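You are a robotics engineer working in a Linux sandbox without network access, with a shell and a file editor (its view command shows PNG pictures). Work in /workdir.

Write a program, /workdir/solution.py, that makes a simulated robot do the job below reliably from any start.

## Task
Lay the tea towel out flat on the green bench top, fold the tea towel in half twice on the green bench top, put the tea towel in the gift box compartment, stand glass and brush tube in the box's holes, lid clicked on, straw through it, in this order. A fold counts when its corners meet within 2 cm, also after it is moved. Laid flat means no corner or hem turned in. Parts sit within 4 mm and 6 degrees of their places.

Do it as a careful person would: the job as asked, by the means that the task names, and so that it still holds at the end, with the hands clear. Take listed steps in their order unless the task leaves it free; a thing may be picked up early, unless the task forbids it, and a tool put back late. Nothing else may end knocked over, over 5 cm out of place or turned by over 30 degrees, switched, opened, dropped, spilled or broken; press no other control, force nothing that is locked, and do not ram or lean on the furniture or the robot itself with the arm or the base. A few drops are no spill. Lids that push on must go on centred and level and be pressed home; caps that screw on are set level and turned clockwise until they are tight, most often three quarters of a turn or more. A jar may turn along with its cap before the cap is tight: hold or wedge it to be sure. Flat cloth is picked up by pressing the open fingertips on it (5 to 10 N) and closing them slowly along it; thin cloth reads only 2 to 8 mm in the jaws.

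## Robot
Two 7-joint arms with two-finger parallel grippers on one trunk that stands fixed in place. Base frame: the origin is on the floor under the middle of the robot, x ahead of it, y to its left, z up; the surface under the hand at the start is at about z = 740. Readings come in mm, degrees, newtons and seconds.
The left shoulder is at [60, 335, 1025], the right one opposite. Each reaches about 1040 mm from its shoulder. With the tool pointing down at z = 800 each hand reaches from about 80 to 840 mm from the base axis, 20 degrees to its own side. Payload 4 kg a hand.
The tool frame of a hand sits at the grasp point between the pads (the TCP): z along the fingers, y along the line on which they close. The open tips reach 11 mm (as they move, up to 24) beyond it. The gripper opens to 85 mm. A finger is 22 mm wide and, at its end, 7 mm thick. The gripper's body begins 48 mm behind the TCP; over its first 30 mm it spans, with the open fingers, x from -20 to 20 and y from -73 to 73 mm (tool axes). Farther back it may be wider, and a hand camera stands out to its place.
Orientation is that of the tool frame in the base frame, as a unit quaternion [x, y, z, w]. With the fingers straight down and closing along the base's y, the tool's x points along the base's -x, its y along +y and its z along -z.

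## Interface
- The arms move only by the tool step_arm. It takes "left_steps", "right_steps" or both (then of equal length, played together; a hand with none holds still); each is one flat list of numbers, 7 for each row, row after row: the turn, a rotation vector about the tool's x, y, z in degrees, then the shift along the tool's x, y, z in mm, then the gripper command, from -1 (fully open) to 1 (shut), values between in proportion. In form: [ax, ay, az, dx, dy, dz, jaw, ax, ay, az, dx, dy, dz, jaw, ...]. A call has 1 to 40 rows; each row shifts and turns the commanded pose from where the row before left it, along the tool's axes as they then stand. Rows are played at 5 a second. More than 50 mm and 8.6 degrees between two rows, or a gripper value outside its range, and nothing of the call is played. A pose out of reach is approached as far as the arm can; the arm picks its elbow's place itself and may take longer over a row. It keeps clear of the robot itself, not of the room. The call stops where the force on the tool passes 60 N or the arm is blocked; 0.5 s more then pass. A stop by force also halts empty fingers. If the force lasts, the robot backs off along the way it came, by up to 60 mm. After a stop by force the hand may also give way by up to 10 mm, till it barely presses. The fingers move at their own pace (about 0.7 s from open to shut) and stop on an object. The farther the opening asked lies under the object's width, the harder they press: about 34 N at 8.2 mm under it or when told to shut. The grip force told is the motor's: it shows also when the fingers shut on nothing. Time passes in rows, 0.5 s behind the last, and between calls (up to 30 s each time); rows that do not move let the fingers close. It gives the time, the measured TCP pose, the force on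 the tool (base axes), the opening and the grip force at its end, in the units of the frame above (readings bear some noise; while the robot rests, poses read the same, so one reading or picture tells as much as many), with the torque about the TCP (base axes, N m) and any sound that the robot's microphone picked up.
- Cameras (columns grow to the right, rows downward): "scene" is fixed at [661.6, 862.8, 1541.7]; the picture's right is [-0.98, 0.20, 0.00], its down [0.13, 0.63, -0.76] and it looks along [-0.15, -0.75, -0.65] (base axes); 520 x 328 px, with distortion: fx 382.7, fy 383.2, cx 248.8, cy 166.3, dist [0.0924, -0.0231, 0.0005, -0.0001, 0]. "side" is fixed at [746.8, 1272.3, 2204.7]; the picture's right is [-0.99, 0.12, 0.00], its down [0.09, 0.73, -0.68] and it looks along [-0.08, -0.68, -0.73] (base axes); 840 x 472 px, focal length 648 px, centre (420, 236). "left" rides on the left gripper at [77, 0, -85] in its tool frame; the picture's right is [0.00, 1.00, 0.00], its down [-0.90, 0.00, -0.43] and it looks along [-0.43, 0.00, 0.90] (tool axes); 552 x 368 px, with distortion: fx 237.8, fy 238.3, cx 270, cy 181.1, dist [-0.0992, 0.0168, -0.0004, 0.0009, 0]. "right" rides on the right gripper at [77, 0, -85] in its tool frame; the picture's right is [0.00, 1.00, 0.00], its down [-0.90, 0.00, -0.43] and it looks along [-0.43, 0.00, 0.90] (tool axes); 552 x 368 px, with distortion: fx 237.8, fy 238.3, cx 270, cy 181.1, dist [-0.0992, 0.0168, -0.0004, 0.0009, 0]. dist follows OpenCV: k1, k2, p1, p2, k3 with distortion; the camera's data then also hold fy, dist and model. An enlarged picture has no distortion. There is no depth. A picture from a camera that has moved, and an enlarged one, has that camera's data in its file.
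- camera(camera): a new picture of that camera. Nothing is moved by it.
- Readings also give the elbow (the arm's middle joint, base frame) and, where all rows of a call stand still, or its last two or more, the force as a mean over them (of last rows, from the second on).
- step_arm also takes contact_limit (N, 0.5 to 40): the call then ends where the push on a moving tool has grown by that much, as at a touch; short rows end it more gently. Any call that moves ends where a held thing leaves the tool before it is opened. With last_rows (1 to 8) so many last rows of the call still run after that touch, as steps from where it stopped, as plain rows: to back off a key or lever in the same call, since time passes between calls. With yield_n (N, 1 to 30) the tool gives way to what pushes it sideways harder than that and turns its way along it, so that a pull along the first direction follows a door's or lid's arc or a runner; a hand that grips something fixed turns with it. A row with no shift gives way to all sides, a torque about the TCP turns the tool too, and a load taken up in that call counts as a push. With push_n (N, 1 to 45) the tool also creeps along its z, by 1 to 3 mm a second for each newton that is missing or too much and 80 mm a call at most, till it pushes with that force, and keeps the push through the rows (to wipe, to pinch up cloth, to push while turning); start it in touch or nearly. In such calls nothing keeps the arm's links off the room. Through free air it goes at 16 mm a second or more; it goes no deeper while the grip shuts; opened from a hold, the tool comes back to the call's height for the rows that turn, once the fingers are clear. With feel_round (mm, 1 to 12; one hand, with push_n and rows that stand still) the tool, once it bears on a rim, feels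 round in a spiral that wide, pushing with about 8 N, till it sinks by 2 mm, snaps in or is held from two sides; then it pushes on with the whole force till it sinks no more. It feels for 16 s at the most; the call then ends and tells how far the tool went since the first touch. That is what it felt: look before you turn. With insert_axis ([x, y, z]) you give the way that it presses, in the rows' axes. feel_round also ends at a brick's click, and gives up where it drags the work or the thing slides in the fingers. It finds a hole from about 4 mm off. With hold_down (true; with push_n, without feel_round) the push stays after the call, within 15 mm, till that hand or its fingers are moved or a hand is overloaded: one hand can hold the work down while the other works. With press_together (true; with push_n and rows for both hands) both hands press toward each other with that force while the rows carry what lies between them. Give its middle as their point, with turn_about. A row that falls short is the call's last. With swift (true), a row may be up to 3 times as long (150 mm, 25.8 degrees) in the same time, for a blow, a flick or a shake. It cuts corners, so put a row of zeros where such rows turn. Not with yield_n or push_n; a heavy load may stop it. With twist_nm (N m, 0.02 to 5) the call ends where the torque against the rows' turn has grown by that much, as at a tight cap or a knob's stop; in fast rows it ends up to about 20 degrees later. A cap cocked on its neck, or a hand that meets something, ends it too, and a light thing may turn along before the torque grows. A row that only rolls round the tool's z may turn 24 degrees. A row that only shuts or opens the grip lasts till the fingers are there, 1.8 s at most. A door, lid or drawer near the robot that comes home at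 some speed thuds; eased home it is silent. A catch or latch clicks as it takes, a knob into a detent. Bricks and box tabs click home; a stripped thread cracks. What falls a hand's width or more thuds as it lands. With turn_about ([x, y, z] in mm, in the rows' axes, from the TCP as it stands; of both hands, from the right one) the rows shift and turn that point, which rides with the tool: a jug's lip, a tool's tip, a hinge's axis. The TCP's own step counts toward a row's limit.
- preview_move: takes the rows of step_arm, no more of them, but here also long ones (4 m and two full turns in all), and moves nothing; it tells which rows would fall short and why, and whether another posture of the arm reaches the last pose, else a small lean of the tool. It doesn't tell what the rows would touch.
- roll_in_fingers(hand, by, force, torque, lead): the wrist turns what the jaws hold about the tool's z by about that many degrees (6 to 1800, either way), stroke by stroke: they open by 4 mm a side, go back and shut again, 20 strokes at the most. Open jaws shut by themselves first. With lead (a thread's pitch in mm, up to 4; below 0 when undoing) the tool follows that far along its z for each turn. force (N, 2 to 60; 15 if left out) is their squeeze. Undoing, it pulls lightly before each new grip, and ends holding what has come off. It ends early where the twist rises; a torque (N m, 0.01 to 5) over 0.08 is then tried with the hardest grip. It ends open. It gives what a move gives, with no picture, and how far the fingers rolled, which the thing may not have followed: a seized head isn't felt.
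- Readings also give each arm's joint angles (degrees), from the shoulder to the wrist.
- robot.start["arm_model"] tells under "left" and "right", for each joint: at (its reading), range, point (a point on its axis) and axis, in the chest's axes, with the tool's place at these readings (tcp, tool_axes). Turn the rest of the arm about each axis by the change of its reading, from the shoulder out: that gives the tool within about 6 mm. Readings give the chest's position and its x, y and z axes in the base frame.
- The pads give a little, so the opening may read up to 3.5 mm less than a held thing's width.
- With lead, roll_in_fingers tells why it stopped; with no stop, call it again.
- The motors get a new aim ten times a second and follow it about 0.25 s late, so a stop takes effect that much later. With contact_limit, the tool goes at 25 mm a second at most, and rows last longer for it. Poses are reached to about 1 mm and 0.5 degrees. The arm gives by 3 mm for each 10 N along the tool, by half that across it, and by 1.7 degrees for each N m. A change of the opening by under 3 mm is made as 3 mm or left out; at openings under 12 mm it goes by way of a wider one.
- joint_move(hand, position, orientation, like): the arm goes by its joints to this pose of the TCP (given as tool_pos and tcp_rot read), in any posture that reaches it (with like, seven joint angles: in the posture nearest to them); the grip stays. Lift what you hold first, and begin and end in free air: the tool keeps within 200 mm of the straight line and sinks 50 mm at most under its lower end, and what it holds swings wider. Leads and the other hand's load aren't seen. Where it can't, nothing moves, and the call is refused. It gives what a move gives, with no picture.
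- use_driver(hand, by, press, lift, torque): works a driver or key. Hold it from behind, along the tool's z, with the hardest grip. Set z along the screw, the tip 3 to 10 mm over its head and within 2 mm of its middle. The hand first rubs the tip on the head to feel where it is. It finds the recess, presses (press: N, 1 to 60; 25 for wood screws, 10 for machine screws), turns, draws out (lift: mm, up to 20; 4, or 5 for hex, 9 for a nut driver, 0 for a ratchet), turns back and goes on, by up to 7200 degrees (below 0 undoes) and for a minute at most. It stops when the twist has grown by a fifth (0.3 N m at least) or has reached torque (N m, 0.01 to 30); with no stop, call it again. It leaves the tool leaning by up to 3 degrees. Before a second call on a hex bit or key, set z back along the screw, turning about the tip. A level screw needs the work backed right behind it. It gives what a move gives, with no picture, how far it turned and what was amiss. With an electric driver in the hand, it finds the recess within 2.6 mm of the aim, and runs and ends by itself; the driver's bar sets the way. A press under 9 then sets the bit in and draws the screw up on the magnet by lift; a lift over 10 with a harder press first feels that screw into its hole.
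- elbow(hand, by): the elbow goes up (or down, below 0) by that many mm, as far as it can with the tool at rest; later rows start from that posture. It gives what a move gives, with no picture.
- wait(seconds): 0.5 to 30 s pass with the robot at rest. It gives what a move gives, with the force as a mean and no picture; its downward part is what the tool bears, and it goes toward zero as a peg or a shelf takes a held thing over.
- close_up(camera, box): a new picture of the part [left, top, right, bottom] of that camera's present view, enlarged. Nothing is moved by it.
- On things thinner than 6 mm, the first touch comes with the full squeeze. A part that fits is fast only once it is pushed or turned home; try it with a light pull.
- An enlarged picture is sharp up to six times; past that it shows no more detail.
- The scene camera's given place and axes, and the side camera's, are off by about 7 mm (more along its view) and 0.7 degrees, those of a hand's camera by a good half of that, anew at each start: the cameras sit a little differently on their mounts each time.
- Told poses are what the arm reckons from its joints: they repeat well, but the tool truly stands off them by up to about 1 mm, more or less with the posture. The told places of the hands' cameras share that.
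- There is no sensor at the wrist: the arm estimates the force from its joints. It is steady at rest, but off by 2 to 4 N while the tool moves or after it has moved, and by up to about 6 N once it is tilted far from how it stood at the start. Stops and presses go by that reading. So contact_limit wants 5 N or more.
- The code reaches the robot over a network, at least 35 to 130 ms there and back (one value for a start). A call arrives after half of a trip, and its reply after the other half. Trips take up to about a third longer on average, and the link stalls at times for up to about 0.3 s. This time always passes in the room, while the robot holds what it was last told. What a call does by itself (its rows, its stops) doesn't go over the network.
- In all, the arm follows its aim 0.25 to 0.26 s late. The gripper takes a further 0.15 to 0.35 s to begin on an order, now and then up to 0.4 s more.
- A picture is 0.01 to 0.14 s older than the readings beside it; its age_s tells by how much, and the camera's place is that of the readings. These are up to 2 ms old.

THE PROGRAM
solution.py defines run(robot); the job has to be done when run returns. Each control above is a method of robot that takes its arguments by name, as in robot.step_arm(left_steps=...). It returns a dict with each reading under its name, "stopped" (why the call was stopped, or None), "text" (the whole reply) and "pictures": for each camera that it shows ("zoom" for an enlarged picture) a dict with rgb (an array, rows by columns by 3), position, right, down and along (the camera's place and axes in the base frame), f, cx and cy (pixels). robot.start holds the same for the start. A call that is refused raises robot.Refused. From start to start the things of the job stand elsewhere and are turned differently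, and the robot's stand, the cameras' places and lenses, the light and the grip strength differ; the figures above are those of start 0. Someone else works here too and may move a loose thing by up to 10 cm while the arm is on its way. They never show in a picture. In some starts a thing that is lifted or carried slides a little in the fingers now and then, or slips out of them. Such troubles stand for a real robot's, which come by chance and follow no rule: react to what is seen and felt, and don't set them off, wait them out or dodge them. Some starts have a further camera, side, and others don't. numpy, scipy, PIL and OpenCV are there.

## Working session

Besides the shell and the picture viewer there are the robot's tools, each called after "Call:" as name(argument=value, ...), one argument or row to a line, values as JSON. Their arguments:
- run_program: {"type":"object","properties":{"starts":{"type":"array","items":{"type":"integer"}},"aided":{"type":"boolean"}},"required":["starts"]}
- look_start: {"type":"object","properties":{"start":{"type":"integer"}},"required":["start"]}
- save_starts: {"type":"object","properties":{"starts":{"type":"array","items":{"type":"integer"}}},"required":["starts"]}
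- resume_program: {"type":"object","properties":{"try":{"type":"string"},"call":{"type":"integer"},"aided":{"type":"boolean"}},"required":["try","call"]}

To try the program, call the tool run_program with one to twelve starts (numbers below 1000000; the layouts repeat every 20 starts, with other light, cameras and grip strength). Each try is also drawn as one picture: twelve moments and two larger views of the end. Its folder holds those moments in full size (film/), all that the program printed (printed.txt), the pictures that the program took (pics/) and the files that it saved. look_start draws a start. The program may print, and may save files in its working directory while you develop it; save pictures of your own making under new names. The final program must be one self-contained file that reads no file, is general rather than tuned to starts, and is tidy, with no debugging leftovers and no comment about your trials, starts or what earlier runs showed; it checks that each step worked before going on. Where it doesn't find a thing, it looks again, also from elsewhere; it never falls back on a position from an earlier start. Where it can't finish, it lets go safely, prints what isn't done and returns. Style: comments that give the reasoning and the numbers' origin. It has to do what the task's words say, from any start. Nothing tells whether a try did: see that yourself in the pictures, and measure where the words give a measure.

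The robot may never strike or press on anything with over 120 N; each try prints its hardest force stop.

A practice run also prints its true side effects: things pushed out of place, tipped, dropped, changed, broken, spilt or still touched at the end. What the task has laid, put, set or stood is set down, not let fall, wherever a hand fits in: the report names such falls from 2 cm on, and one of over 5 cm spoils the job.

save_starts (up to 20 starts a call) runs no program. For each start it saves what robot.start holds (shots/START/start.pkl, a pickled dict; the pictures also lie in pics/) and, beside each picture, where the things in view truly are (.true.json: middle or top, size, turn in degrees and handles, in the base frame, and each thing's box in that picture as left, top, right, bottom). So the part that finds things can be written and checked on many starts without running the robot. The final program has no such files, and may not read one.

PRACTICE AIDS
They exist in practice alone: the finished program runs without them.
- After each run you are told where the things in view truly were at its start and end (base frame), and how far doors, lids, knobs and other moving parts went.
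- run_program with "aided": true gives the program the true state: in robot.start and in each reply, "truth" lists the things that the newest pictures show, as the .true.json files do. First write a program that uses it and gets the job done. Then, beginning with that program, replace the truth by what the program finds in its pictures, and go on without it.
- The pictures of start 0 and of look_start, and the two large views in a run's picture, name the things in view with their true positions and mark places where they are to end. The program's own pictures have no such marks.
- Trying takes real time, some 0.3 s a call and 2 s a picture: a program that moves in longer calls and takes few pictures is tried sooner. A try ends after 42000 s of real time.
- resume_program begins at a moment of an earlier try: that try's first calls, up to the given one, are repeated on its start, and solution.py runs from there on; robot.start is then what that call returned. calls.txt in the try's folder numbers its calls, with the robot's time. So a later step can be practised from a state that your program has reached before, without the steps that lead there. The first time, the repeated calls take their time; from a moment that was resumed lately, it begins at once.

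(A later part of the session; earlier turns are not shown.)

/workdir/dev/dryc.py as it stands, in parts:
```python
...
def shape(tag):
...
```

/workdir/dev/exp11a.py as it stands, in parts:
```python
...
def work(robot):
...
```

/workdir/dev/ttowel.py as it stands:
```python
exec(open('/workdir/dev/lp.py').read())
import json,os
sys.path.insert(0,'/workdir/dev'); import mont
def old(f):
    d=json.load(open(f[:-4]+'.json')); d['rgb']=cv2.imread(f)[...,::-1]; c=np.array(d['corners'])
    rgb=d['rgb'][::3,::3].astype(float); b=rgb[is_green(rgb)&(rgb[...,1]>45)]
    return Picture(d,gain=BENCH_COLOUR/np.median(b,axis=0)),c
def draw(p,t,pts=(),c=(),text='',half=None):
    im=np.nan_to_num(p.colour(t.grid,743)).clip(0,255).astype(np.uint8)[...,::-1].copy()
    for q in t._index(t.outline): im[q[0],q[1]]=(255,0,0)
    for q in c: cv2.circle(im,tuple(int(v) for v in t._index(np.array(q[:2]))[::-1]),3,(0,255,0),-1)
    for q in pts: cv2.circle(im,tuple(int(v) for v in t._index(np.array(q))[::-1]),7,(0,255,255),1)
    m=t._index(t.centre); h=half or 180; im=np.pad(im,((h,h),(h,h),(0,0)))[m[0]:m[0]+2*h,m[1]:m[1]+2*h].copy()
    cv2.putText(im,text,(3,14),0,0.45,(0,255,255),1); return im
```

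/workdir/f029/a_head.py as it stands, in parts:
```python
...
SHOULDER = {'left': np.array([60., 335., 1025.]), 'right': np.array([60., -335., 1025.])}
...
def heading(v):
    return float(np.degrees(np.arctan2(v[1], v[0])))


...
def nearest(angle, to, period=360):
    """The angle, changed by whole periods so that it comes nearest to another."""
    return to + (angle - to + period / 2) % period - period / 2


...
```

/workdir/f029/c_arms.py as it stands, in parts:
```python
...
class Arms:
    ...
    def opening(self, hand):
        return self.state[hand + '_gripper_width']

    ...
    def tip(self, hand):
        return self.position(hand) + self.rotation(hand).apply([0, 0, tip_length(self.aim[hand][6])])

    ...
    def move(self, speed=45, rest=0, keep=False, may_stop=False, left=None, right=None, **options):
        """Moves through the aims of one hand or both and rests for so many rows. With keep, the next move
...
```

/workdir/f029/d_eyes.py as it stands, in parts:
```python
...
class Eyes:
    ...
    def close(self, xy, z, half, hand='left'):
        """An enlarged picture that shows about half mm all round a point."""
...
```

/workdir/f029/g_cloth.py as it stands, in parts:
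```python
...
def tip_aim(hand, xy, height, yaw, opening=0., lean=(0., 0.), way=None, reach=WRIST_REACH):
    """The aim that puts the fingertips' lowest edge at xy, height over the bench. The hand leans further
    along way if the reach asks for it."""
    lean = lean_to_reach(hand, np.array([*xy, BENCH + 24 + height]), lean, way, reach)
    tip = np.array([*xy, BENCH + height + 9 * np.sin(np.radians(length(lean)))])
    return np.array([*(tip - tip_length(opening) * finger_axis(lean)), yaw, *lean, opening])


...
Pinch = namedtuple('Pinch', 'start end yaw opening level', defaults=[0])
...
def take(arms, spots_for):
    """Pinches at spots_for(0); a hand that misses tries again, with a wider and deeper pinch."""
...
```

```bash
cd /workdir; cat f/f_towel.py f/i_job.py f/t_res.py f/t_run.py f/build.sh; tail -30 solution.py; cat f/d_eyes.py
```

```text
# ---------------------------------------------------------------- seeing the towel
# The towel is white with red stripes, a double one along each long hem and a single one along each
# short hem. Its size is as measured when it lies flat.

LONG, SHORT = 435., 290.
CLOTH_TOP = BENCH + 3


def is_cloth(rgb):
    return (ratios(rgb)[0] > 0.87) & (rgb[..., 0] > 85)


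def is_red(rgb):
    r, b, _ = ratios(rgb)
    return (r > 1.4) & (b > 0.8)


def bench_edge(picture):
    """The x of the bench's near edge to the left of the robot, where dark floor turns into green; or None."""
    grid = square(np.array([270., 660.]), 130, 0.5)[::-1]
    colours = picture.colour(grid, BENCH)
    green = is_green(colours) & (colours[..., 1] > 0.75 * BENCH_COLOUR[1])
    floor = ~green & (colours[..., 0] < 90)
    steps = cv2.blur(green.astype(np.float32), (1, 21), anchor=(0, 0)) * cv2.blur(floor.astype(np.float32), (1, 21), anchor=(0, 20))
    found = grid[steps.argmax(0), 0, 0][steps.max(0) > 0.7]
    return float(np.median(found)) if len(found) > 60 else None


class Towel:
    """The towel as one picture shows it: the bright patch with the most red in it, laid on a grid."""
    STEP = 1.5

    def __init__(self, picture, centre, nearest_x, box=None, z=CLOTH_TOP):
        self.grid = square(np.asarray(centre, float), 390, self.STEP)
        colours = picture.colour(self.grid, z)
        bright = (is_cloth(colours) & (self.grid[..., 0] > nearest_x)).astype(np.uint8)
        if box:  # as white as the towel: blot out its foot and its rim
            both = np.vstack([box.corners, picture.place(picture.pixel(box.corners, BOX_RIM), z)])
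            hull = cv2.convexHull(np.int32(self._index(both)[:, ::-1]))
            cv2.polylines(cv2.fillConvexPoly(bright, hull, 0), [hull], True, 0, 12)
        bright = cv2.morphologyEx(bright, cv2.MORPH_CLOSE, np.ones((3, 3)))
        count, labels = cv2.connectedComponents(bright)
        reds = np.bincount(labels[is_red(colours)], minlength=count + 1)[1:]
        self.seen = reds.max() * self.STEP ** 2 > 300
        if not self.seen:
            return
        border = max(cv2.findContours((labels == 1 + reds.argmax()).astype(np.uint8), cv2.RETR_EXTERNAL,
                                      cv2.CHAIN_APPROX_NONE)[0], key=len)
        self.cloth = cv2.fillPoly(np.zeros_like(bright), [border], 1) > 0
        self.white = self.cloth & (colours[..., 1] > 0.72 * np.nanmedian(colours[self.cloth][:, 1])) & (ratios(colours)[0] < 1.15)
        self.red = self.cloth & is_red(colours)
        self.outline = self.grid[border[:, 0, 1], border[:, 0, 0]]
        self.whole = not np.isnan(colours[cv2.dilate(self.cloth.astype(np.uint8), np.ones((7, 7))) > 0]).any()
        self.area = self.cloth.sum() * self.STEP ** 2
        self.centre, self.axis, self.long, self.wide = rectangle(self.outline)

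    def _index(self, points):
        return np.round((self.grid[0, 0] - points) / self.STEP).astype(int)

    def _cloth_round(self, point, radius):
        points = self.grid[self.cloth]
        return points[np.linalg.norm(points - point, axis=1) < radius]

    def farthest(self, way):
        return self.outline[np.argmax(self.outline @ way)]

    def tongue(self, allowed):
        """The allowed point of the outline that is most likely a free corner: a sharp one, and best
        one at which the stripes cross."""
        disc = np.linalg.norm(square(0, 60, self.STEP), axis=-1) < 60
        share = cv2.filter2D(self.cloth.astype(np.float32), -1, disc / disc.sum(), borderType=cv2.BORDER_CONSTANT)
        blunt, tips = share[tuple(self._index(self.outline).T)] + ~allowed(self.outline), []
        for _ in range(6):
            tip = self.outline[blunt.argmin()]
            tips.append((blunt.min() - 0.1 * (330 < self.corner_patch(tip) < 650), *tip))
            blunt[np.linalg.norm(self.outline - tip, axis=1) < 40] = 2
        self.tips = tips  #DBG
        return np.array(min(tips)[1:])

    def pointing(self, tip):
        return unit(tip - self._cloth_round(tip, 60).mean(0))

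    def corners(self, along):
        """For a rectangular outline whose length lies about along: the corners at its rear end, right and
        left, then those at its front end, left and right."""
        axis = self.axis * np.sign(self.axis @ along)
        return np.array([self.farthest(a * axis + b * left_of(axis)) for a, b in ((-1, -1), (-1, 1), (1, 1), (1, -1))])

    def frame(self, along):
        """The corners of the rectangle round it, in the same order."""
        return corners_of(self.centre, self.axis * np.sign(self.axis @ along), self.long, self.wide)[[0, 1, 3, 2]]

    def stripes_slant(self, angle):
        """From -1 to 1: how far the stripes, which cross at right angles, are turned to the left of a heading."""
        along_x, along_y = np.gradient(cv2.GaussianBlur(self.red.astype(np.float32), (0, 0), 1.2))
        return np.average(np.sin(4 * (np.arctan2(along_y, along_x) - np.radians(angle))), weights=np.hypot(along_x, along_y))

    def corner_patch(self, corner):
        """The area of the white patch that the stripes cut off at a corner. It shrinks if the corner is
        turned in, and it is lost if the stripes do not cross there."""
        _, labels, stats, middles = cv2.connectedComponentsWithStats(self.white.astype(np.uint8), connectivity=4)
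        areas = stats[:, cv2.CC_STAT_AREA] * self.STEP ** 2
        near = np.linalg.norm(middles[:, ::-1] - self._index(corner), axis=1) * self.STEP < 22
        return float(max(areas[near & (areas < 900)], default=0))


# ---------------------------------------------------------------- the job

def prepare(arms, eyes):
    """Finds box and tray and learns both cameras' mounts, once more if something was moved meanwhile."""
    box, tray = survey(arms, eyes)
    for hand in HANDS:
        for attempt in range(3):
            if attempt:
                box, tray = survey(arms, eyes)
            if hand == 'right':
                arms.move(left=[420, 450, 1080, 180, 0, 0, 85])
            if eyes.calibrate(hand, tray.centre):
                break
    arms.move(right=PARKED)
    return box, tray


def let_go(arms):
    """After a failure: sets down whatever a hand still holds, and lifts both hands clear."""
    for hand in HANDS:
        if arms.aim[hand][6] == 0 and arms.opening(hand) > 0.9:
            arms.move(speed=10, contact_limit=8, may_stop=True, **{hand: arms.shifted(hand, dz=BENCH + 25 - arms.aim[hand][2])})
        arms.move(speed=20, may_stop=True, **{hand: [arms.shifted(hand, opening=min(85, arms.opening(hand) + 25)), arms.lifted(hand, 1000)]})


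def run(robot):
    arms = Arms(robot)
    eyes = Eyes(arms)
    todo = ['the towel, folded twice, in the box', 'the glass in its hole', 'the brush tube in its hole',
            'the lid on the glass', 'the straw through the lid']
    try:
        pack_towel(arms, eyes, *prepare(arms, eyes))
        log('TOWEL DONE', arms.state['time_s'], 'real', round(time.time() - T0))  #DBG
        todo.pop(0)
        box, tray = survey(arms, eyes)
        glass = stand(arms, eyes, GLASS_PART, tray, box.big)
        todo.pop(0)
        stand(arms, eyes, TUBE_PART, tray, box.small)
        todo.pop(0)
        lid = click_lid_on(arms, eyes, tray, glass)
        todo.pop(0)
        stand(arms, eyes, STRAW_PART, tray, lid)
        print('The gift box is packed.')
        log('DONE', arms.state['time_s'], 'real', round(time.time() - T0)); CFG['tag'] = 'final'; arms.move(left=view_aim(box.compartment, 1200, 180)); eyes.wide(); c = np.array(eyes.fresh['tea towel']['own_corners']); log('FINAL', round(max(length(a - b) for a in c for b in c)))  #DBG
    except (Failed, robot.Refused) as error:
        log('LOST', traceback.format_exc())  #DBG
        print('Stopped, as %s. Not done: %s.' % (error, '; '.join(todo)))
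        let_go(arms)
import glob
def setup(robot, run, shut=()):
    arms = Arms(robot); eyes = Eyes(arms); D = f'/workdir/runs/{run}/'
    for f in sorted(glob.glob(D + 's1[0-4]_*.pkl')):
        d = pickle.load(open(f, 'rb')); eyes.mount[d['hand']], eyes.gain[d['hand']] = d['mount'], d['gain']
    for h in shut: arms.aim[h][6] = 0
    work = TowelWork.__new__(TowelWork); work.arms, work.eyes, work.box = arms, eyes, None
    _, work.edge, _, work.y0 = [float(w) if w[0].isdigit() else w for w in next(l for l in open(D + 'log.txt') if l.startswith('edge')).split()]
    work.aside = np.array([work.edge + 150, work.y0 - 280, 1030, -135, 0, 0, 85]); CFG['budget'] = 1e9
    return arms, eyes, work
def state(work, tag):
    towel = work.find((work.edge + 200, work.y0 + LONG / 2), tag=tag); c = towel.corners(Y)
    z = [int(towel.true[np.argmin(np.linalg.norm(towel.true[:, :2] - q, axis=1)), 2] - 740) for q in c]
    off = [int(np.min(np.linalg.norm(towel.true[:, :2] - q, axis=1))) for q in c]
    line = ' '.join(map(str, ['STATE', tag, round(float(towel.area) / LONG / SHORT, 2), [int(towel.corner_patch(q)) for q in c], np.linalg.norm(c - np.roll(c, -1, axis=0), axis=1).astype(int).tolist(), 'skew', round(length(c[0] - c[2]) - length(c[1] - c[3])), 'z', z, 'off', off]))
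    log(line); print(line)
    return towel
def ruck(arms, corner, out, inside, opening, least):
    """partial pinch across the diagonal and back"""
    at = corner - inside * out
    yaw = nearest(heading(out), 180 + heading(at - SHOULDER['left'][:2]), 180)
    spot = Pinch(at, at, yaw, opening); aim = lambda o, h: pinch_aim('left', spot, o, h)
    hover(arms, {'left': aim(opening, 55)})
    arms.move(speed=30, keep=True, left=aim(opening, 9)); arms.move(speed=6, keep=True, left=aim(opening, -PRESS))
    n = int(np.ceil((opening - least) / 11.5)); os_ = [*np.linspace(opening, least, n + 1), least, *np.linspace(least, 85, n + 2), 85]
    path = [with_jaw(aim(a, -PRESS), b) for a, b in zip(os_, os_[1:])]
    for i, p in enumerate(path): p[:2] += (-1) ** i * toward(yaw)
    arms.move(left=path + [aim(85, 8), aim(85, 50)])
def run(robot):
    try: exp(robot)
    except Exception: print(traceback.format_exc())
CFG.update(budget=1000)
_run = run
def run(robot):
    try: _run(robot)
    except Exception: log('CRASH', traceback.format_exc())
#!/bin/bash
# usage: build.sh tail [python lines]
cd /workdir/f; (cat [a-s]_*.py $1.py; echo "$2") > ../solution.py; python3 -m py_compile ../solution.py
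    _, work.edge, _, work.y0 = [float(w) if w[0].isdigit() else w for w in next(l for l in open(D + 'log.txt') if l.startswith('edge')).split()]
    work.aside = np.array([work.edge + 150, work.y0 - 280, 1030, -135, 0, 0, 85]); CFG['budget'] = 1e9
    return arms, eyes, work
def state(work, tag):
    towel = work.find((work.edge + 200, work.y0 + LONG / 2), tag=tag); c = towel.corners(Y)
    z = [int(towel.true[np.argmin(np.linalg.norm(towel.true[:, :2] - q, axis=1)), 2] - 740) for q in c]
    off = [int(np.min(np.linalg.norm(towel.true[:, :2] - q, axis=1))) for q in c]
    line = ' '.join(map(str, ['STATE', tag, round(float(towel.area) / LONG / SHORT, 2), [int(towel.corner_patch(q)) for q in c], np.linalg.norm(c - np.roll(c, -1, axis=0), axis=1).astype(int).tolist(), 'skew', round(length(c[0] - c[2]) - length(c[1] - c[3])), 'z', z, 'off', off]))
    log(line); print(line)
    return towel
def ruck(arms, corner, out, inside, opening, least):
    """partial pinch across the diagonal and back"""
    at = corner - inside * out
    yaw = nearest(heading(out), 180 + heading(at - SHOULDER['left'][:2]), 180)
    spot = Pinch(at, at, yaw, opening); aim = lambda o, h: pinch_aim('left', spot, o, h)
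    hover(arms, {'left': aim(opening, 55)})
    arms.move(speed=30, keep=True, left=aim(opening, 9)); arms.move(speed=6, keep=True, left=aim(opening, -PRESS))
    n = int(np.ceil((opening - least) / 11.5)); os_ = [*np.linspace(opening, least, n + 1), least, *np.linspace(least, 85, n + 2), 85]
    path = [with_jaw(aim(a, -PRESS), b) for a, b in zip(os_, os_[1:])]
    for i, p in enumerate(path): p[:2] += (-1) ** i * toward(yaw)
    arms.move(left=path + [aim(85, 8), aim(85, 50)])
def run(robot):
    try: exp(robot)
    except Exception: print(traceback.format_exc())

def exp(robot):
    arms, eyes, work = setup(robot, '029_start403')
    t = state(work, 'a'); fr = t.frame(Y); out = unit(unit(fr[3] - fr[2]) + unit(fr[3] - fr[0]))
    ruck(arms, fr[3], out, 50, 80, 30); state(work, 'b')

# ---------------------------------------------------------------- finding things
# Pictures are balanced so that the bench has this colour; the classes are then told by the ratios
# red/green and blue/green: bench 0.75 and 0.91, insert 1.2 and 0.74, lid 1.42 and 0.68, tray 0.68 and 1.55.

BENCH_COLOUR = np.array([78., 104., 95.])


def ratios(rgb):
    green = np.maximum(rgb[..., 1], 1)
    return rgb[..., 0] / green, rgb[..., 2] / green, green


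def is_green(rgb):
    r, b, g = ratios(rgb)
    return (r < 0.86) & (b < 1.15) & (g > 25)


def is_white(rgb):
    r, b, g = ratios(rgb)
    return (abs(r - 1) < 0.12) & (abs(b - 1) < 0.13) & (g > 95)


def is_brown(rgb):
    r, b, g = ratios(rgb)
    return (r > 1.08) & (r < 1.33) & (b < 0.85) & (g > 55)


def is_orange(rgb):
    r, b, g = ratios(rgb)
    return (r > 1.28) & (b < 0.82) & (g > 35)


def is_blue(rgb):
    r, b, g = ratios(rgb)
    return (b > 1.25) & (r < 0.85) & (g > 25)


def is_dark(rgb):
    return np.nan_to_num(rgb.max(-1), nan=255) < 55


def is_dark_line(rgb):
    grey = np.nan_to_num(rgb.mean(-1), nan=80)
    return np.tanh(cv2.morphologyEx(grey, cv2.MORPH_BLACKHAT, np.ones((9, 9))) / 25)


def square(centre, half, step):
    """A 2D array of points round centre; rows run along -x and columns along -y, as seen from above."""
    span = np.arange(half, -half - 0.01, -step)
    return np.stack(np.meshgrid(span, span, indexing='ij'), -1) + centre


def blobs(mask, grid):
    """The points of each connected patch, the largest first."""
    count, labels, stats, _ = cv2.connectedComponentsWithStats(mask.astype(np.uint8))
    return [grid[labels == i] for i in 1 + np.argsort(-stats[1:, cv2.CC_STAT_AREA])[:8]]


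def rectangle(points):
    """Centre, long axis, length and width of the smallest rectangle round the points."""
    centre, (a, b), angle = cv2.minAreaRect(points.astype(np.float32))
    return np.array(centre), toward(angle if a >= b else angle + 90), max(a, b), min(a, b)


# A round feature: its height and radius (as triangulated from the hand cameras), the width of its
# line if it shows as one, its colour class, and the radii between which that class holds and fails.
Round = namedtuple('Round', 'name z radius line colour holds fails')
BIG_HOLE = Round("the glass's hole", 770, 29.5, 0, is_brown, (31, 34), (0, 18))
SMALL_HOLE = Round("the tube's hole", 770, 11.5, 0, is_brown, (13, 20), (0, 10))
GLASS = Round('the glass', 857, 25.45, 1.8, is_dark_line, (24.6, 26), (20, 23))
TUBE = Round('the brush tube', 857, 10.5, 0, is_white, (0, 9), (13, 18))
LID = Round('the lid', 762, 27.5, 0, is_orange, (8, 25), (30, 35))
STRAW = Round('the straw', 900, 3.15, 0, is_dark, (0, 2.4), (3.4, 6))

Sight = namedtuple('Sight', 'xy z pixels')


def find_round(picture, thing, near, search, z=None, share=0.5):
    """Looks for a round feature within search mm of near, first by its colours and then by its edge.
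    Gives its centre at the expected height, and the height that its apparent size tells; or None."""
    z = thing.z if z is None else z
    step = float(np.clip(thing.radius / 8, 0.4, 0.6 if thing.line else 1.5))
    outer = max(thing.holds[1], thing.fails[1])
    grid = square(near, search + outer, step)
    radii = np.linalg.norm(square(0, step * np.ceil(outer / step), step), axis=-1)
    holds, fails = [(radii >= low) & (radii <= high) for low, high in (thing.holds, thing.fails)]
    match = cv2.filter2D(thing.colour(picture.colour(grid, z)).astype(np.float32), -1,
                         holds / holds.sum() - fails / fails.sum(), borderType=cv2.BORDER_CONSTANT)
    match[np.linalg.norm(grid - near, axis=-1) > search] = 0
    for _ in range(3):
        guess = grid.reshape(-1, 2)[match.argmax()]
        if match.max() < 0.15:
            break
        centre, seen, radius, points = picture.circle(guess, z, thing.radius, min(5, thing.radius * 0.6), thing.line)
        if CFG.get('verbose'): log('    round', thing.name, 'match', round(float(match.max()), 2), guess, centre, 'seen', round(seen, 2), 'r', round(radius, 2))  #DBG
        if seen >= share and abs(radius - thing.radius) < 0.6 + 0.03 * thing.radius:
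            above = picture.position[2]
            return Sight(centre, above - (above - z) * thing.radius / radius, picture.pixel(points, z))
        match[np.linalg.norm(grid - guess, axis=-1) < 6] = 0
    return None


class Eyes:
    """The hand cameras, with their mounts and colour balance as learnt."""

    def __init__(self, arms):
        self.arms = arms
        self.mount = {hand: np.zeros(6) for hand in HANDS}
        self.gain = {hand: np.ones(3) for hand in HANDS}
        self.truth = {}  #DBG

    def _picture(self, hand, reply):
        data = next(iter(reply['pictures'].values()))
        rgb = data['rgb'][::3, ::3].astype(float)
        bench = rgb[is_green(rgb * self.gain[hand]) & (rgb[..., 1] > 45)]
        if len(bench) > rgb[..., 0].size / 10:
            self.gain[hand] = BENCH_COLOUR / np.median(bench, axis=0)
        NSHOT[0] += 1; self.truth.update({t['name']: t for t in reply.get('truth', [])}); self.fresh = {t['name']: t for t in reply.get('truth', [])}  #DBG
        tag = CFG.pop('tag', ''); cv2.imwrite(f's{NSHOT[0]:02d}_{tag}.png', data['rgb'][..., ::-1])  #DBG
        pickle.dump(dict(data={k: v for k, v in data.items() if k != 'rgb'}, mount=self.mount[hand], gain=self.gain[hand], truth=self.fresh, hand=hand, aim=self.arms.aim, t=self.arms.state['time_s']), open(f's{NSHOT[0]:02d}_{tag}.pkl', 'wb'))  #DBG
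        return Picture(data, self.mount[hand], self.gain[hand])

    def wide(self, hand='left'):
        return self._picture(hand, self.arms.robot.camera(camera=hand))

    def ahead(self, hand='left'):
        """An enlarged picture of the part of the view that lies clear of the fingers."""
        return self._picture(hand, self.arms.robot.close_up(camera=hand, box=[85, 0, 465, 226]))

    def close(self, xy, z, half, hand='left'):
        """An enlarged picture that shows about half mm all round a point."""
        rotation = self.arms.rotation(hand)
        c, s = toward(CAMERA_TILT)
        axes = rotation.apply([[0, 1, 0], [-c, 0, -s], [-s, 0, c]])
        x, y, depth = axes @ (np.array([*xy, z]) - self.arms.position(hand) - rotation.apply(CAMERA))
        scale = 238 / max(depth, 30)  # the focal length in pixels, near enough to frame the picture
        size = int(np.clip(half * scale, 46, 183))
        u, v = int(np.clip(276 + x * scale, size, 551 - size)), int(np.clip(184 + y * scale, size, 367 - size))
        return self._picture(hand, self.arms.robot.close_up(camera=hand, box=[u - size, v - size, u + size, v + size]))

    def calibrate(self, hand, tray):
        """A camera sits up to 8 mm off its told place. Three views of the parts in the tray, from
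        different sides and heights, agree only with the true mount."""
        things, sights = (LID, TUBE, GLASS), []
        for yaw, height in ((90, 1090), (170, 1120), (250, 1075)):
            self.arms.move(**{hand: view_aim(tray + [20, 0], height, yaw if hand == 'left' else -yaw, tilt=14)})
            CFG['tag'] = 'calib'  #DBG
            picture = self.close(tray, 810, 175, hand)
            bare = {key: value for key, value in picture.data.items() if key != 'rgb'}
            sights += [(k, bare, sight) for k, thing in enumerate(things)
                       if (sight := find_round(picture, thing, tray, 160))]

        # The mount's roll only turns each picture about the tray, which these views hardly tell; it is left at 0.
        def misses(p):
            return [np.linalg.norm(Picture(bare, np.r_[p[:5], 0]).place(sight.pixels, things[k].z) - p[5 + 2 * k:7 + 2 * k], axis=1)
                    - things[k].radius for k, bare, sight in sights]

        first = {k: sight.xy for k, _, sight in sights}
        while len(sights) >= 6:
            # The priors are the stated spreads (4 mm, 0.4 degrees) against 0.5 mm for an edge point.
            fit = least_squares(lambda p: np.concatenate([p[:3] / 4, p[3:5] / 0.4, *misses(p)]),
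                                np.r_[np.zeros(5), np.ravel([first.get(k, tray) for k in range(3)])], loss='soft_l1', f_scale=0.6)
            errors = [np.sqrt(np.mean(miss ** 2)) for miss in misses(fit.x)]
            log('calib', hand, fit.x[:5].round(2).tolist(), len(sights), 'worst', round(max(errors), 2), [(fit.x[5 + 2 * k:7 + 2 * k] - self.truth[n]['centre'][:2]).round(1).tolist() for k, n in enumerate(('dark gift lid', 'green brush tube', 'gift glass')) if n in self.truth])  #DBG
            if max(errors) < 0.8:
                self.mount[hand] = np.r_[fit.x[:5], 0]
                return True
            del sights[np.argmax(errors)]  # such as one that the picture's border cut
        return False
```

```bash
cd /workdir; ls runs | tail -30
```

```text
027_start2
027_start3
027_start4
027_start5
027_start7
027_start9
028_start300
028_start302
028_start303
028_start304
028_start305
028_start306
028_start307
028_start309
028_start310
028_start312
028_start314
028_start315
029_start402
029_start403
029_start404
029_start405
029_start406
029_start408
029_start410
029_start413
029_start415
029_start417
029_start418
029_start419
```

Call:
resume_program(
  try="029_start403",
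  call=53,
  aided=true,
)

```text
start 403: the program ran to its end; ended at 123 s after 8 calls; force stops 0; side effects: none; picture: runs/030_start403/film.png
truly, at the start (base frame, mm): tea towel middle [375.0, 412.0, 762.0], its own corners [[497.0, 489.0, 753.0], [481.0, 415.0, 741.0], [270.0, 330.0, 741.0], [430.0, 448.0, 788.0]], 24% lying open; green bench top top [630.0, 230.0, 740.0], turned 90.0 degrees; gift box compartment top [601.0, 103.0, 744.0], turned 103.0 degrees; gift box middle [609.0, 68.0, 760.0], turned 103.0 degrees; gift glass middle [291.0, -44.0, 801.0], turned 90.0 degrees; short steel straw middle [291.0, -114.0, 822.0], turned 90.0 degrees; green brush tube middle [291.0, -170.0, 801.0], turned 90.0 degrees; dark gift lid middle [291.0, 38.0, 753.0], turned 90.0 degrees; narrow parts tray middle [291.0, -62.0, 754.0], turned -90.0 degrees
truly, at the end (base frame, mm): tea towel middle [446.0, 533.0, 742.0], its own corners [[325.0, 765.0, 741.0], [583.0, 716.0, 741.0], [581.0, 312.0, 751.0], [290.0, 332.0, 741.0]], 97% lying open; green bench top top [630.0, 230.0, 740.0], turned 90.0 degrees; gift box compartment top [601.0, 103.0, 744.0], turned 103.0 degrees; gift box middle [609.0, 68.0, 760.0], turned 103.0 degrees; gift glass middle [291.0, -44.0, 801.0], turned 90.0 degrees; short steel straw middle [291.0, -114.0, 822.0], turned 90.0 degrees; green brush tube middle [291.0, -170.0, 801.0], turned 90.0 degrees; dark gift lid middle [291.0, 38.0, 753.0], turned 90.0 degrees; narrow parts tray middle [291.0, -62.0, 754.0], turned -90.0 degrees
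STATE a 0.97 [180, 524, 488, 222] [288, 432, 276, 417] skew 28 z [10, 1, 1, 1] off [7, 2, 2, 17]
STATE b 0.99 [407, 542, 497, 173] [295, 435, 258, 430] skew 26 z [11, 1, 1, 1] off [7, 1, 3, 19]
```

```bash
cd /workdir; ls runs/030_start403; cat dev/showl.py; cat dev/showc.py; cat runs/030_start403/log.txt
```

```text
calls.txt
film
film.png
log.txt
pics
printed.txt
s01_a.pkl
s01_a.png
s02_b.pkl
s02_b.png
solution.py
exec(open('/workdir/dev/ttowel.py').read())
# usage: showl.py out cols files...  : top views with outline and true corners
ims=[]
for f in sys.argv[3:]:
    p,d=load(f); tr=d['truth'].get('tea towel'); c=np.array(tr['own_corners']) if tr else []
    import os; cen=np.array(eval(os.environ.get("CEN","[480.,540.]")),float)
    g=square(cen,330,1.5); im=np.nan_to_num(p.colour(g,743)).clip(0,255).astype(np.uint8)[...,::-1].copy()
    ix=lambda q:tuple(int(v) for v in np.round((g[0,0]-np.array(q[:2]))/1.5)[::-1])
    for q in c: cv2.circle(im,ix(q),4,(0,255,0),1)
    cv2.putText(im,f.split('start')[1][:-4],(3,14),0,0.45,(0,255,255),1); ims.append(im)
n=int(sys.argv[2]); ims+=[np.zeros_like(ims[0])]*(-len(ims)%n)
cv2.imwrite(sys.argv[1],np.vstack([np.hstack(ims[i:i+n]) for i in range(0,len(ims),n)]))
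exec(open('/workdir/dev/ttowel.py').read())
# usage: showc.py out cols half  file:cornerrule ... (rule: fl fr nl nr)
ims=[]; half=float(sys.argv[3])
for a in sys.argv[4:]:
    f,rule=a.split(':'); p,d=load(f); c=np.array(d['truth']['tea towel']['own_corners'])
    w=np.array([1 if rule[0]=='f' else -1, 1 if rule[1]=='l' else -1]); k=c[np.argmax(c[:,:2]@w)]
    g=square(k[:2]-w*half*0.4,half,half/150); im=np.nan_to_num(p.colour(g,743)).clip(0,255).astype(np.uint8)[...,::-1].copy()
    ix=lambda q:tuple(int(v) for v in np.round((g[0,0]-np.array(q[:2]))/(half/150))[::-1])
    cv2.circle(im,ix(p.place(p.pixel(k[:2],k[2]),743)),4,(0,255,0),1)
    cv2.putText(im,f.split('start')[1][:-4]+' z%d'%(k[2]-740),(3,14),0,0.45,(0,255,255),1); ims.append(im)
n=int(sys.argv[2]); ims+=[np.zeros_like(ims[0])]*(-len(ims)%n)
cv2.imwrite(sys.argv[1],np.vstack([np.hstack(ims[i:i+n]) for i in range(0,len(ims),n)]))
LOOK 1 a t 110.4 real 826 ['whole', 0.97, [440.0, 533.0], 87, 438, 303]
     true [[309, 758, 741], [580, 708, 741], [579, 315, 750], [294, 324, 741]] open 0.95 top 759.0 sides [275, 393, 285, 434] diag 518 478
STATE a 0.97 [180, 524, 488, 222] [288, 432, 276, 417] skew 28 z [10, 1, 1, 1] off [7, 2, 2, 17]
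LOOK 2 b t 123.2 real 861 ['whole', 0.99, [447.0, 536.0], 86, 444, 301]
     true [[325, 765, 741], [583, 716, 741], [581, 312, 751], [290, 332, 741]] open 0.97 top 753.0 sides [262, 404, 291, 434] diag 520 483
STATE b 0.99 [407, 542, 497, 173] [295, 435, 258, 430] skew 26 z [11, 1, 1, 1] off [7, 1, 3, 19]
```

```bash
cd /workdir; python3 dev/showl.py v/a.png 2 runs/030_start403/s01_a.png runs/030_start403/s02_b.png; python3 dev/showc.py v/b.png 2 70 runs/030_start403/s01_a.png:fl runs/030_start403/s02_b.png:fl runs/030_start403/s01_a.png:fr runs/030_start403/s02_b.png:fr; python3 -c "
import cv2,numpy as np
a=cv2.imread('v/a.png');b=cv2.imread('v/b.png');w=max(a.shape[1],b.shape[1])
p=lambda i:np.pad(i,((0,0),(0,w-i.shape[1]),(0,0)))
cv2.imwrite('v/c.png',np.vstack([p(a),p(b)]))"
```

```text
(no output)
```

View /workdir/v/c.png

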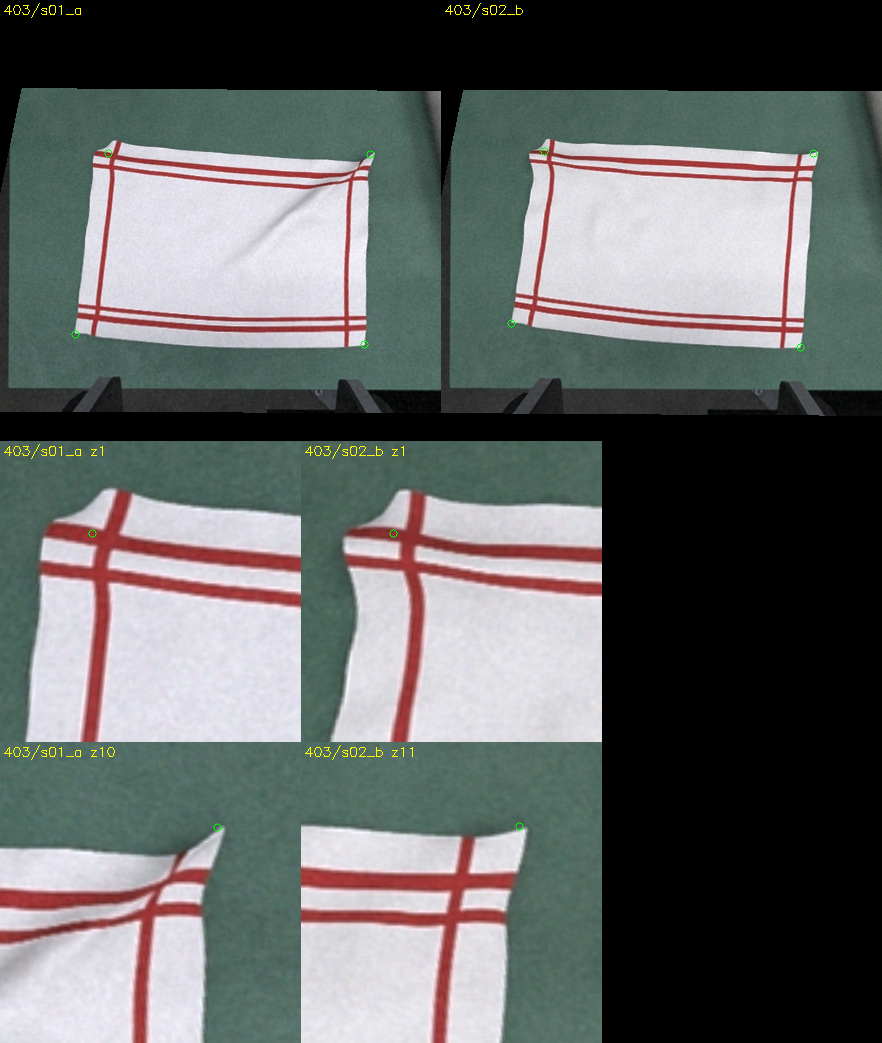

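```bash
cd /workdir; cat >> f/t_res.py <<'EOF'
def tr(work, tag, near):
    CFG['tag'] = tag; work.eyes.close(work.arms.tip('left')[:2], 760, 110); t = work.eyes.fresh.get('tea towel')
    if t:
        c = np.array(t['own_corners']); k = c[np.argmin(np.linalg.norm(c[:, :2] - near, axis=1))]
        print(tag, 'corner', (k - [*near, 740]).round().tolist(), 'tip', (work.arms.tip('left') - [*near, 740]).round().tolist(), 'w', work.arms.opening('left'))
def flick(work, corner, out, inside, opening, up, back):
    arms = work.arms; at = corner - inside * out
    yaw = nearest(heading(out) + 90, 180 + heading(at - SHOULDER['left'][:2]), 180)
    take(arms, lambda more: {'left': Pinch(at, at, yaw, opening)})
    aim = lambda b, h, o=0: tip_aim('left', at - b * out, h, yaw, o)
    arms.move(left=aim(15, up), speed=30, rest=2); tr(work, 'up', corner)
    arms.move(left=aim(back, 10), speed=15); tr(work, 'down', corner)
    return at - back * out, yaw
EOF
f/build.sh t_res "
def exp(robot):
    arms, eyes, work = setup(robot, '029_start403')
    t = state(work, 'a'); fr = t.frame(Y); out = unit(unit(fr[3] - fr[2]) + unit(fr[3] - fr[0]))
    flick(work, fr[3], out, 75, 46, 90, 60); set_down(arms, 'left'); state(work, 'b')
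"
```

```text
(no output)
```

Call:
resume_program(
  try="029_start403",
  call=53,
  aided=true,
)

```text
start 403: the program ran to its end; ended at 127 s after 13 calls; force stops 0; side effects: none; picture: runs/031_start403/film.png
truly, at the start (base frame, mm): tea towel middle [375.0, 412.0, 762.0], its own corners [[497.0, 489.0, 753.0], [481.0, 415.0, 741.0], [270.0, 330.0, 741.0], [430.0, 448.0, 788.0]], 24% lying open; green bench top top [630.0, 230.0, 740.0], turned 90.0 degrees; gift box compartment top [601.0, 103.0, 744.0], turned 103.0 degrees; gift box middle [609.0, 68.0, 760.0], turned 103.0 degrees; gift glass middle [291.0, -44.0, 801.0], turned 90.0 degrees; short steel straw middle [291.0, -114.0, 822.0], turned 90.0 degrees; green brush tube middle [291.0, -170.0, 801.0], turned 90.0 degrees; dark gift lid middle [291.0, 38.0, 753.0], turned 90.0 degrees; narrow parts tray middle [291.0, -62.0, 754.0], turned -90.0 degrees
truly, at the end (base frame, mm): tea towel middle [451.0, 540.0, 742.0], its own corners [[336.0, 776.0, 741.0], [524.0, 662.0, 750.0], [586.0, 317.0, 750.0], [296.0, 345.0, 741.0]], 89% lying open; green bench top top [630.0, 230.0, 740.0], turned 90.0 degrees; gift box compartment top [601.0, 103.0, 744.0], turned 103.0 degrees; gift box middle [609.0, 68.0, 760.0], turned 103.0 degrees; gift glass middle [291.0, -44.0, 801.0], turned 90.0 degrees; short steel straw middle [291.0, -114.0, 822.0], turned 90.0 degrees; green brush tube middle [291.0, -170.0, 801.0], turned 90.0 degrees; dark gift lid middle [291.0, 38.0, 753.0], turned 90.0 degrees; narrow parts tray middle [291.0, -62.0, 754.0], turned -90.0 degrees
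STATE a 0.97 [182, 531, 481, 213] [288, 433, 274, 418] skew 27 z [10, 1, 1, 1] off [7, 2, 2, 18]
up corner [-65.0, -74.0, 64.0] tip [-67.0, -61.0, 90.0] w 2.4
down corner [-84.0, -88.0, 4.0] tip [-100.0, -90.0, 10.0] w 2.4
STATE b 0.91 [434, 517, 483, 0] [294, 432, 157, 446] skew 81 z [10, 1, 1, 10] off [6, 1, 1, 91]
```

```bash
cd /workdir; cat dev/mont.py; ls runs/031_start403; python3 dev/showl.py v/a.png 1 runs/031_start403/s04_b.png; python3 - <<'EOF'
import cv2,numpy as np,glob
ims=[cv2.imread(f) for f in sorted(glob.glob('/workdir/runs/031_start403/s0[23]*.png'))]+[cv2.imread('/workdir/v/a.png')]
cv2.imwrite('/workdir/v/c.png',np.hstack([cv2.resize(i,(440,440)) for i in ims]))
EOF
```

```text
import sys, cv2, numpy as np, os
def mont(files, out, cols=3, w=552):
    ims=[]
    for f in files:
        im=cv2.imread(f) if isinstance(f,str) else f
        if im is None: continue
        im=cv2.resize(im,(w,int(im.shape[0]*w/im.shape[1])),interpolation=cv2.INTER_AREA if im.shape[1]>w else cv2.INTER_CUBIC)
        if isinstance(f,str): cv2.putText(im,os.path.basename(f)[:-4],(4,16),0,0.5,(0,255,255),1)
        ims.append(im)
    rows=[]
    for r in range(0,len(ims),cols):
        R=ims[r:r+cols]; h=max(i.shape[0] for i in R)
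        R=[np.pad(i,((0,h-i.shape[0]),(0,0),(0,0))) for i in R]+[np.zeros((h,w,3),np.uint8)]*(cols-len(R))
        rows.append(np.hstack(R))
    cv2.imwrite(out,np.vstack(rows))
if __name__=='__main__':
    mont(sys.argv[4:],sys.argv[1],int(sys.argv[2]),int(sys.argv[3]))
calls.txt
film
film.png
log.txt
pics
printed.txt
s01_a.pkl
s01_a.png
s02_up.pkl
s02_up.png
s03_down.pkl
s03_down.png
s04_b.pkl
s04_b.png
solution.py
```

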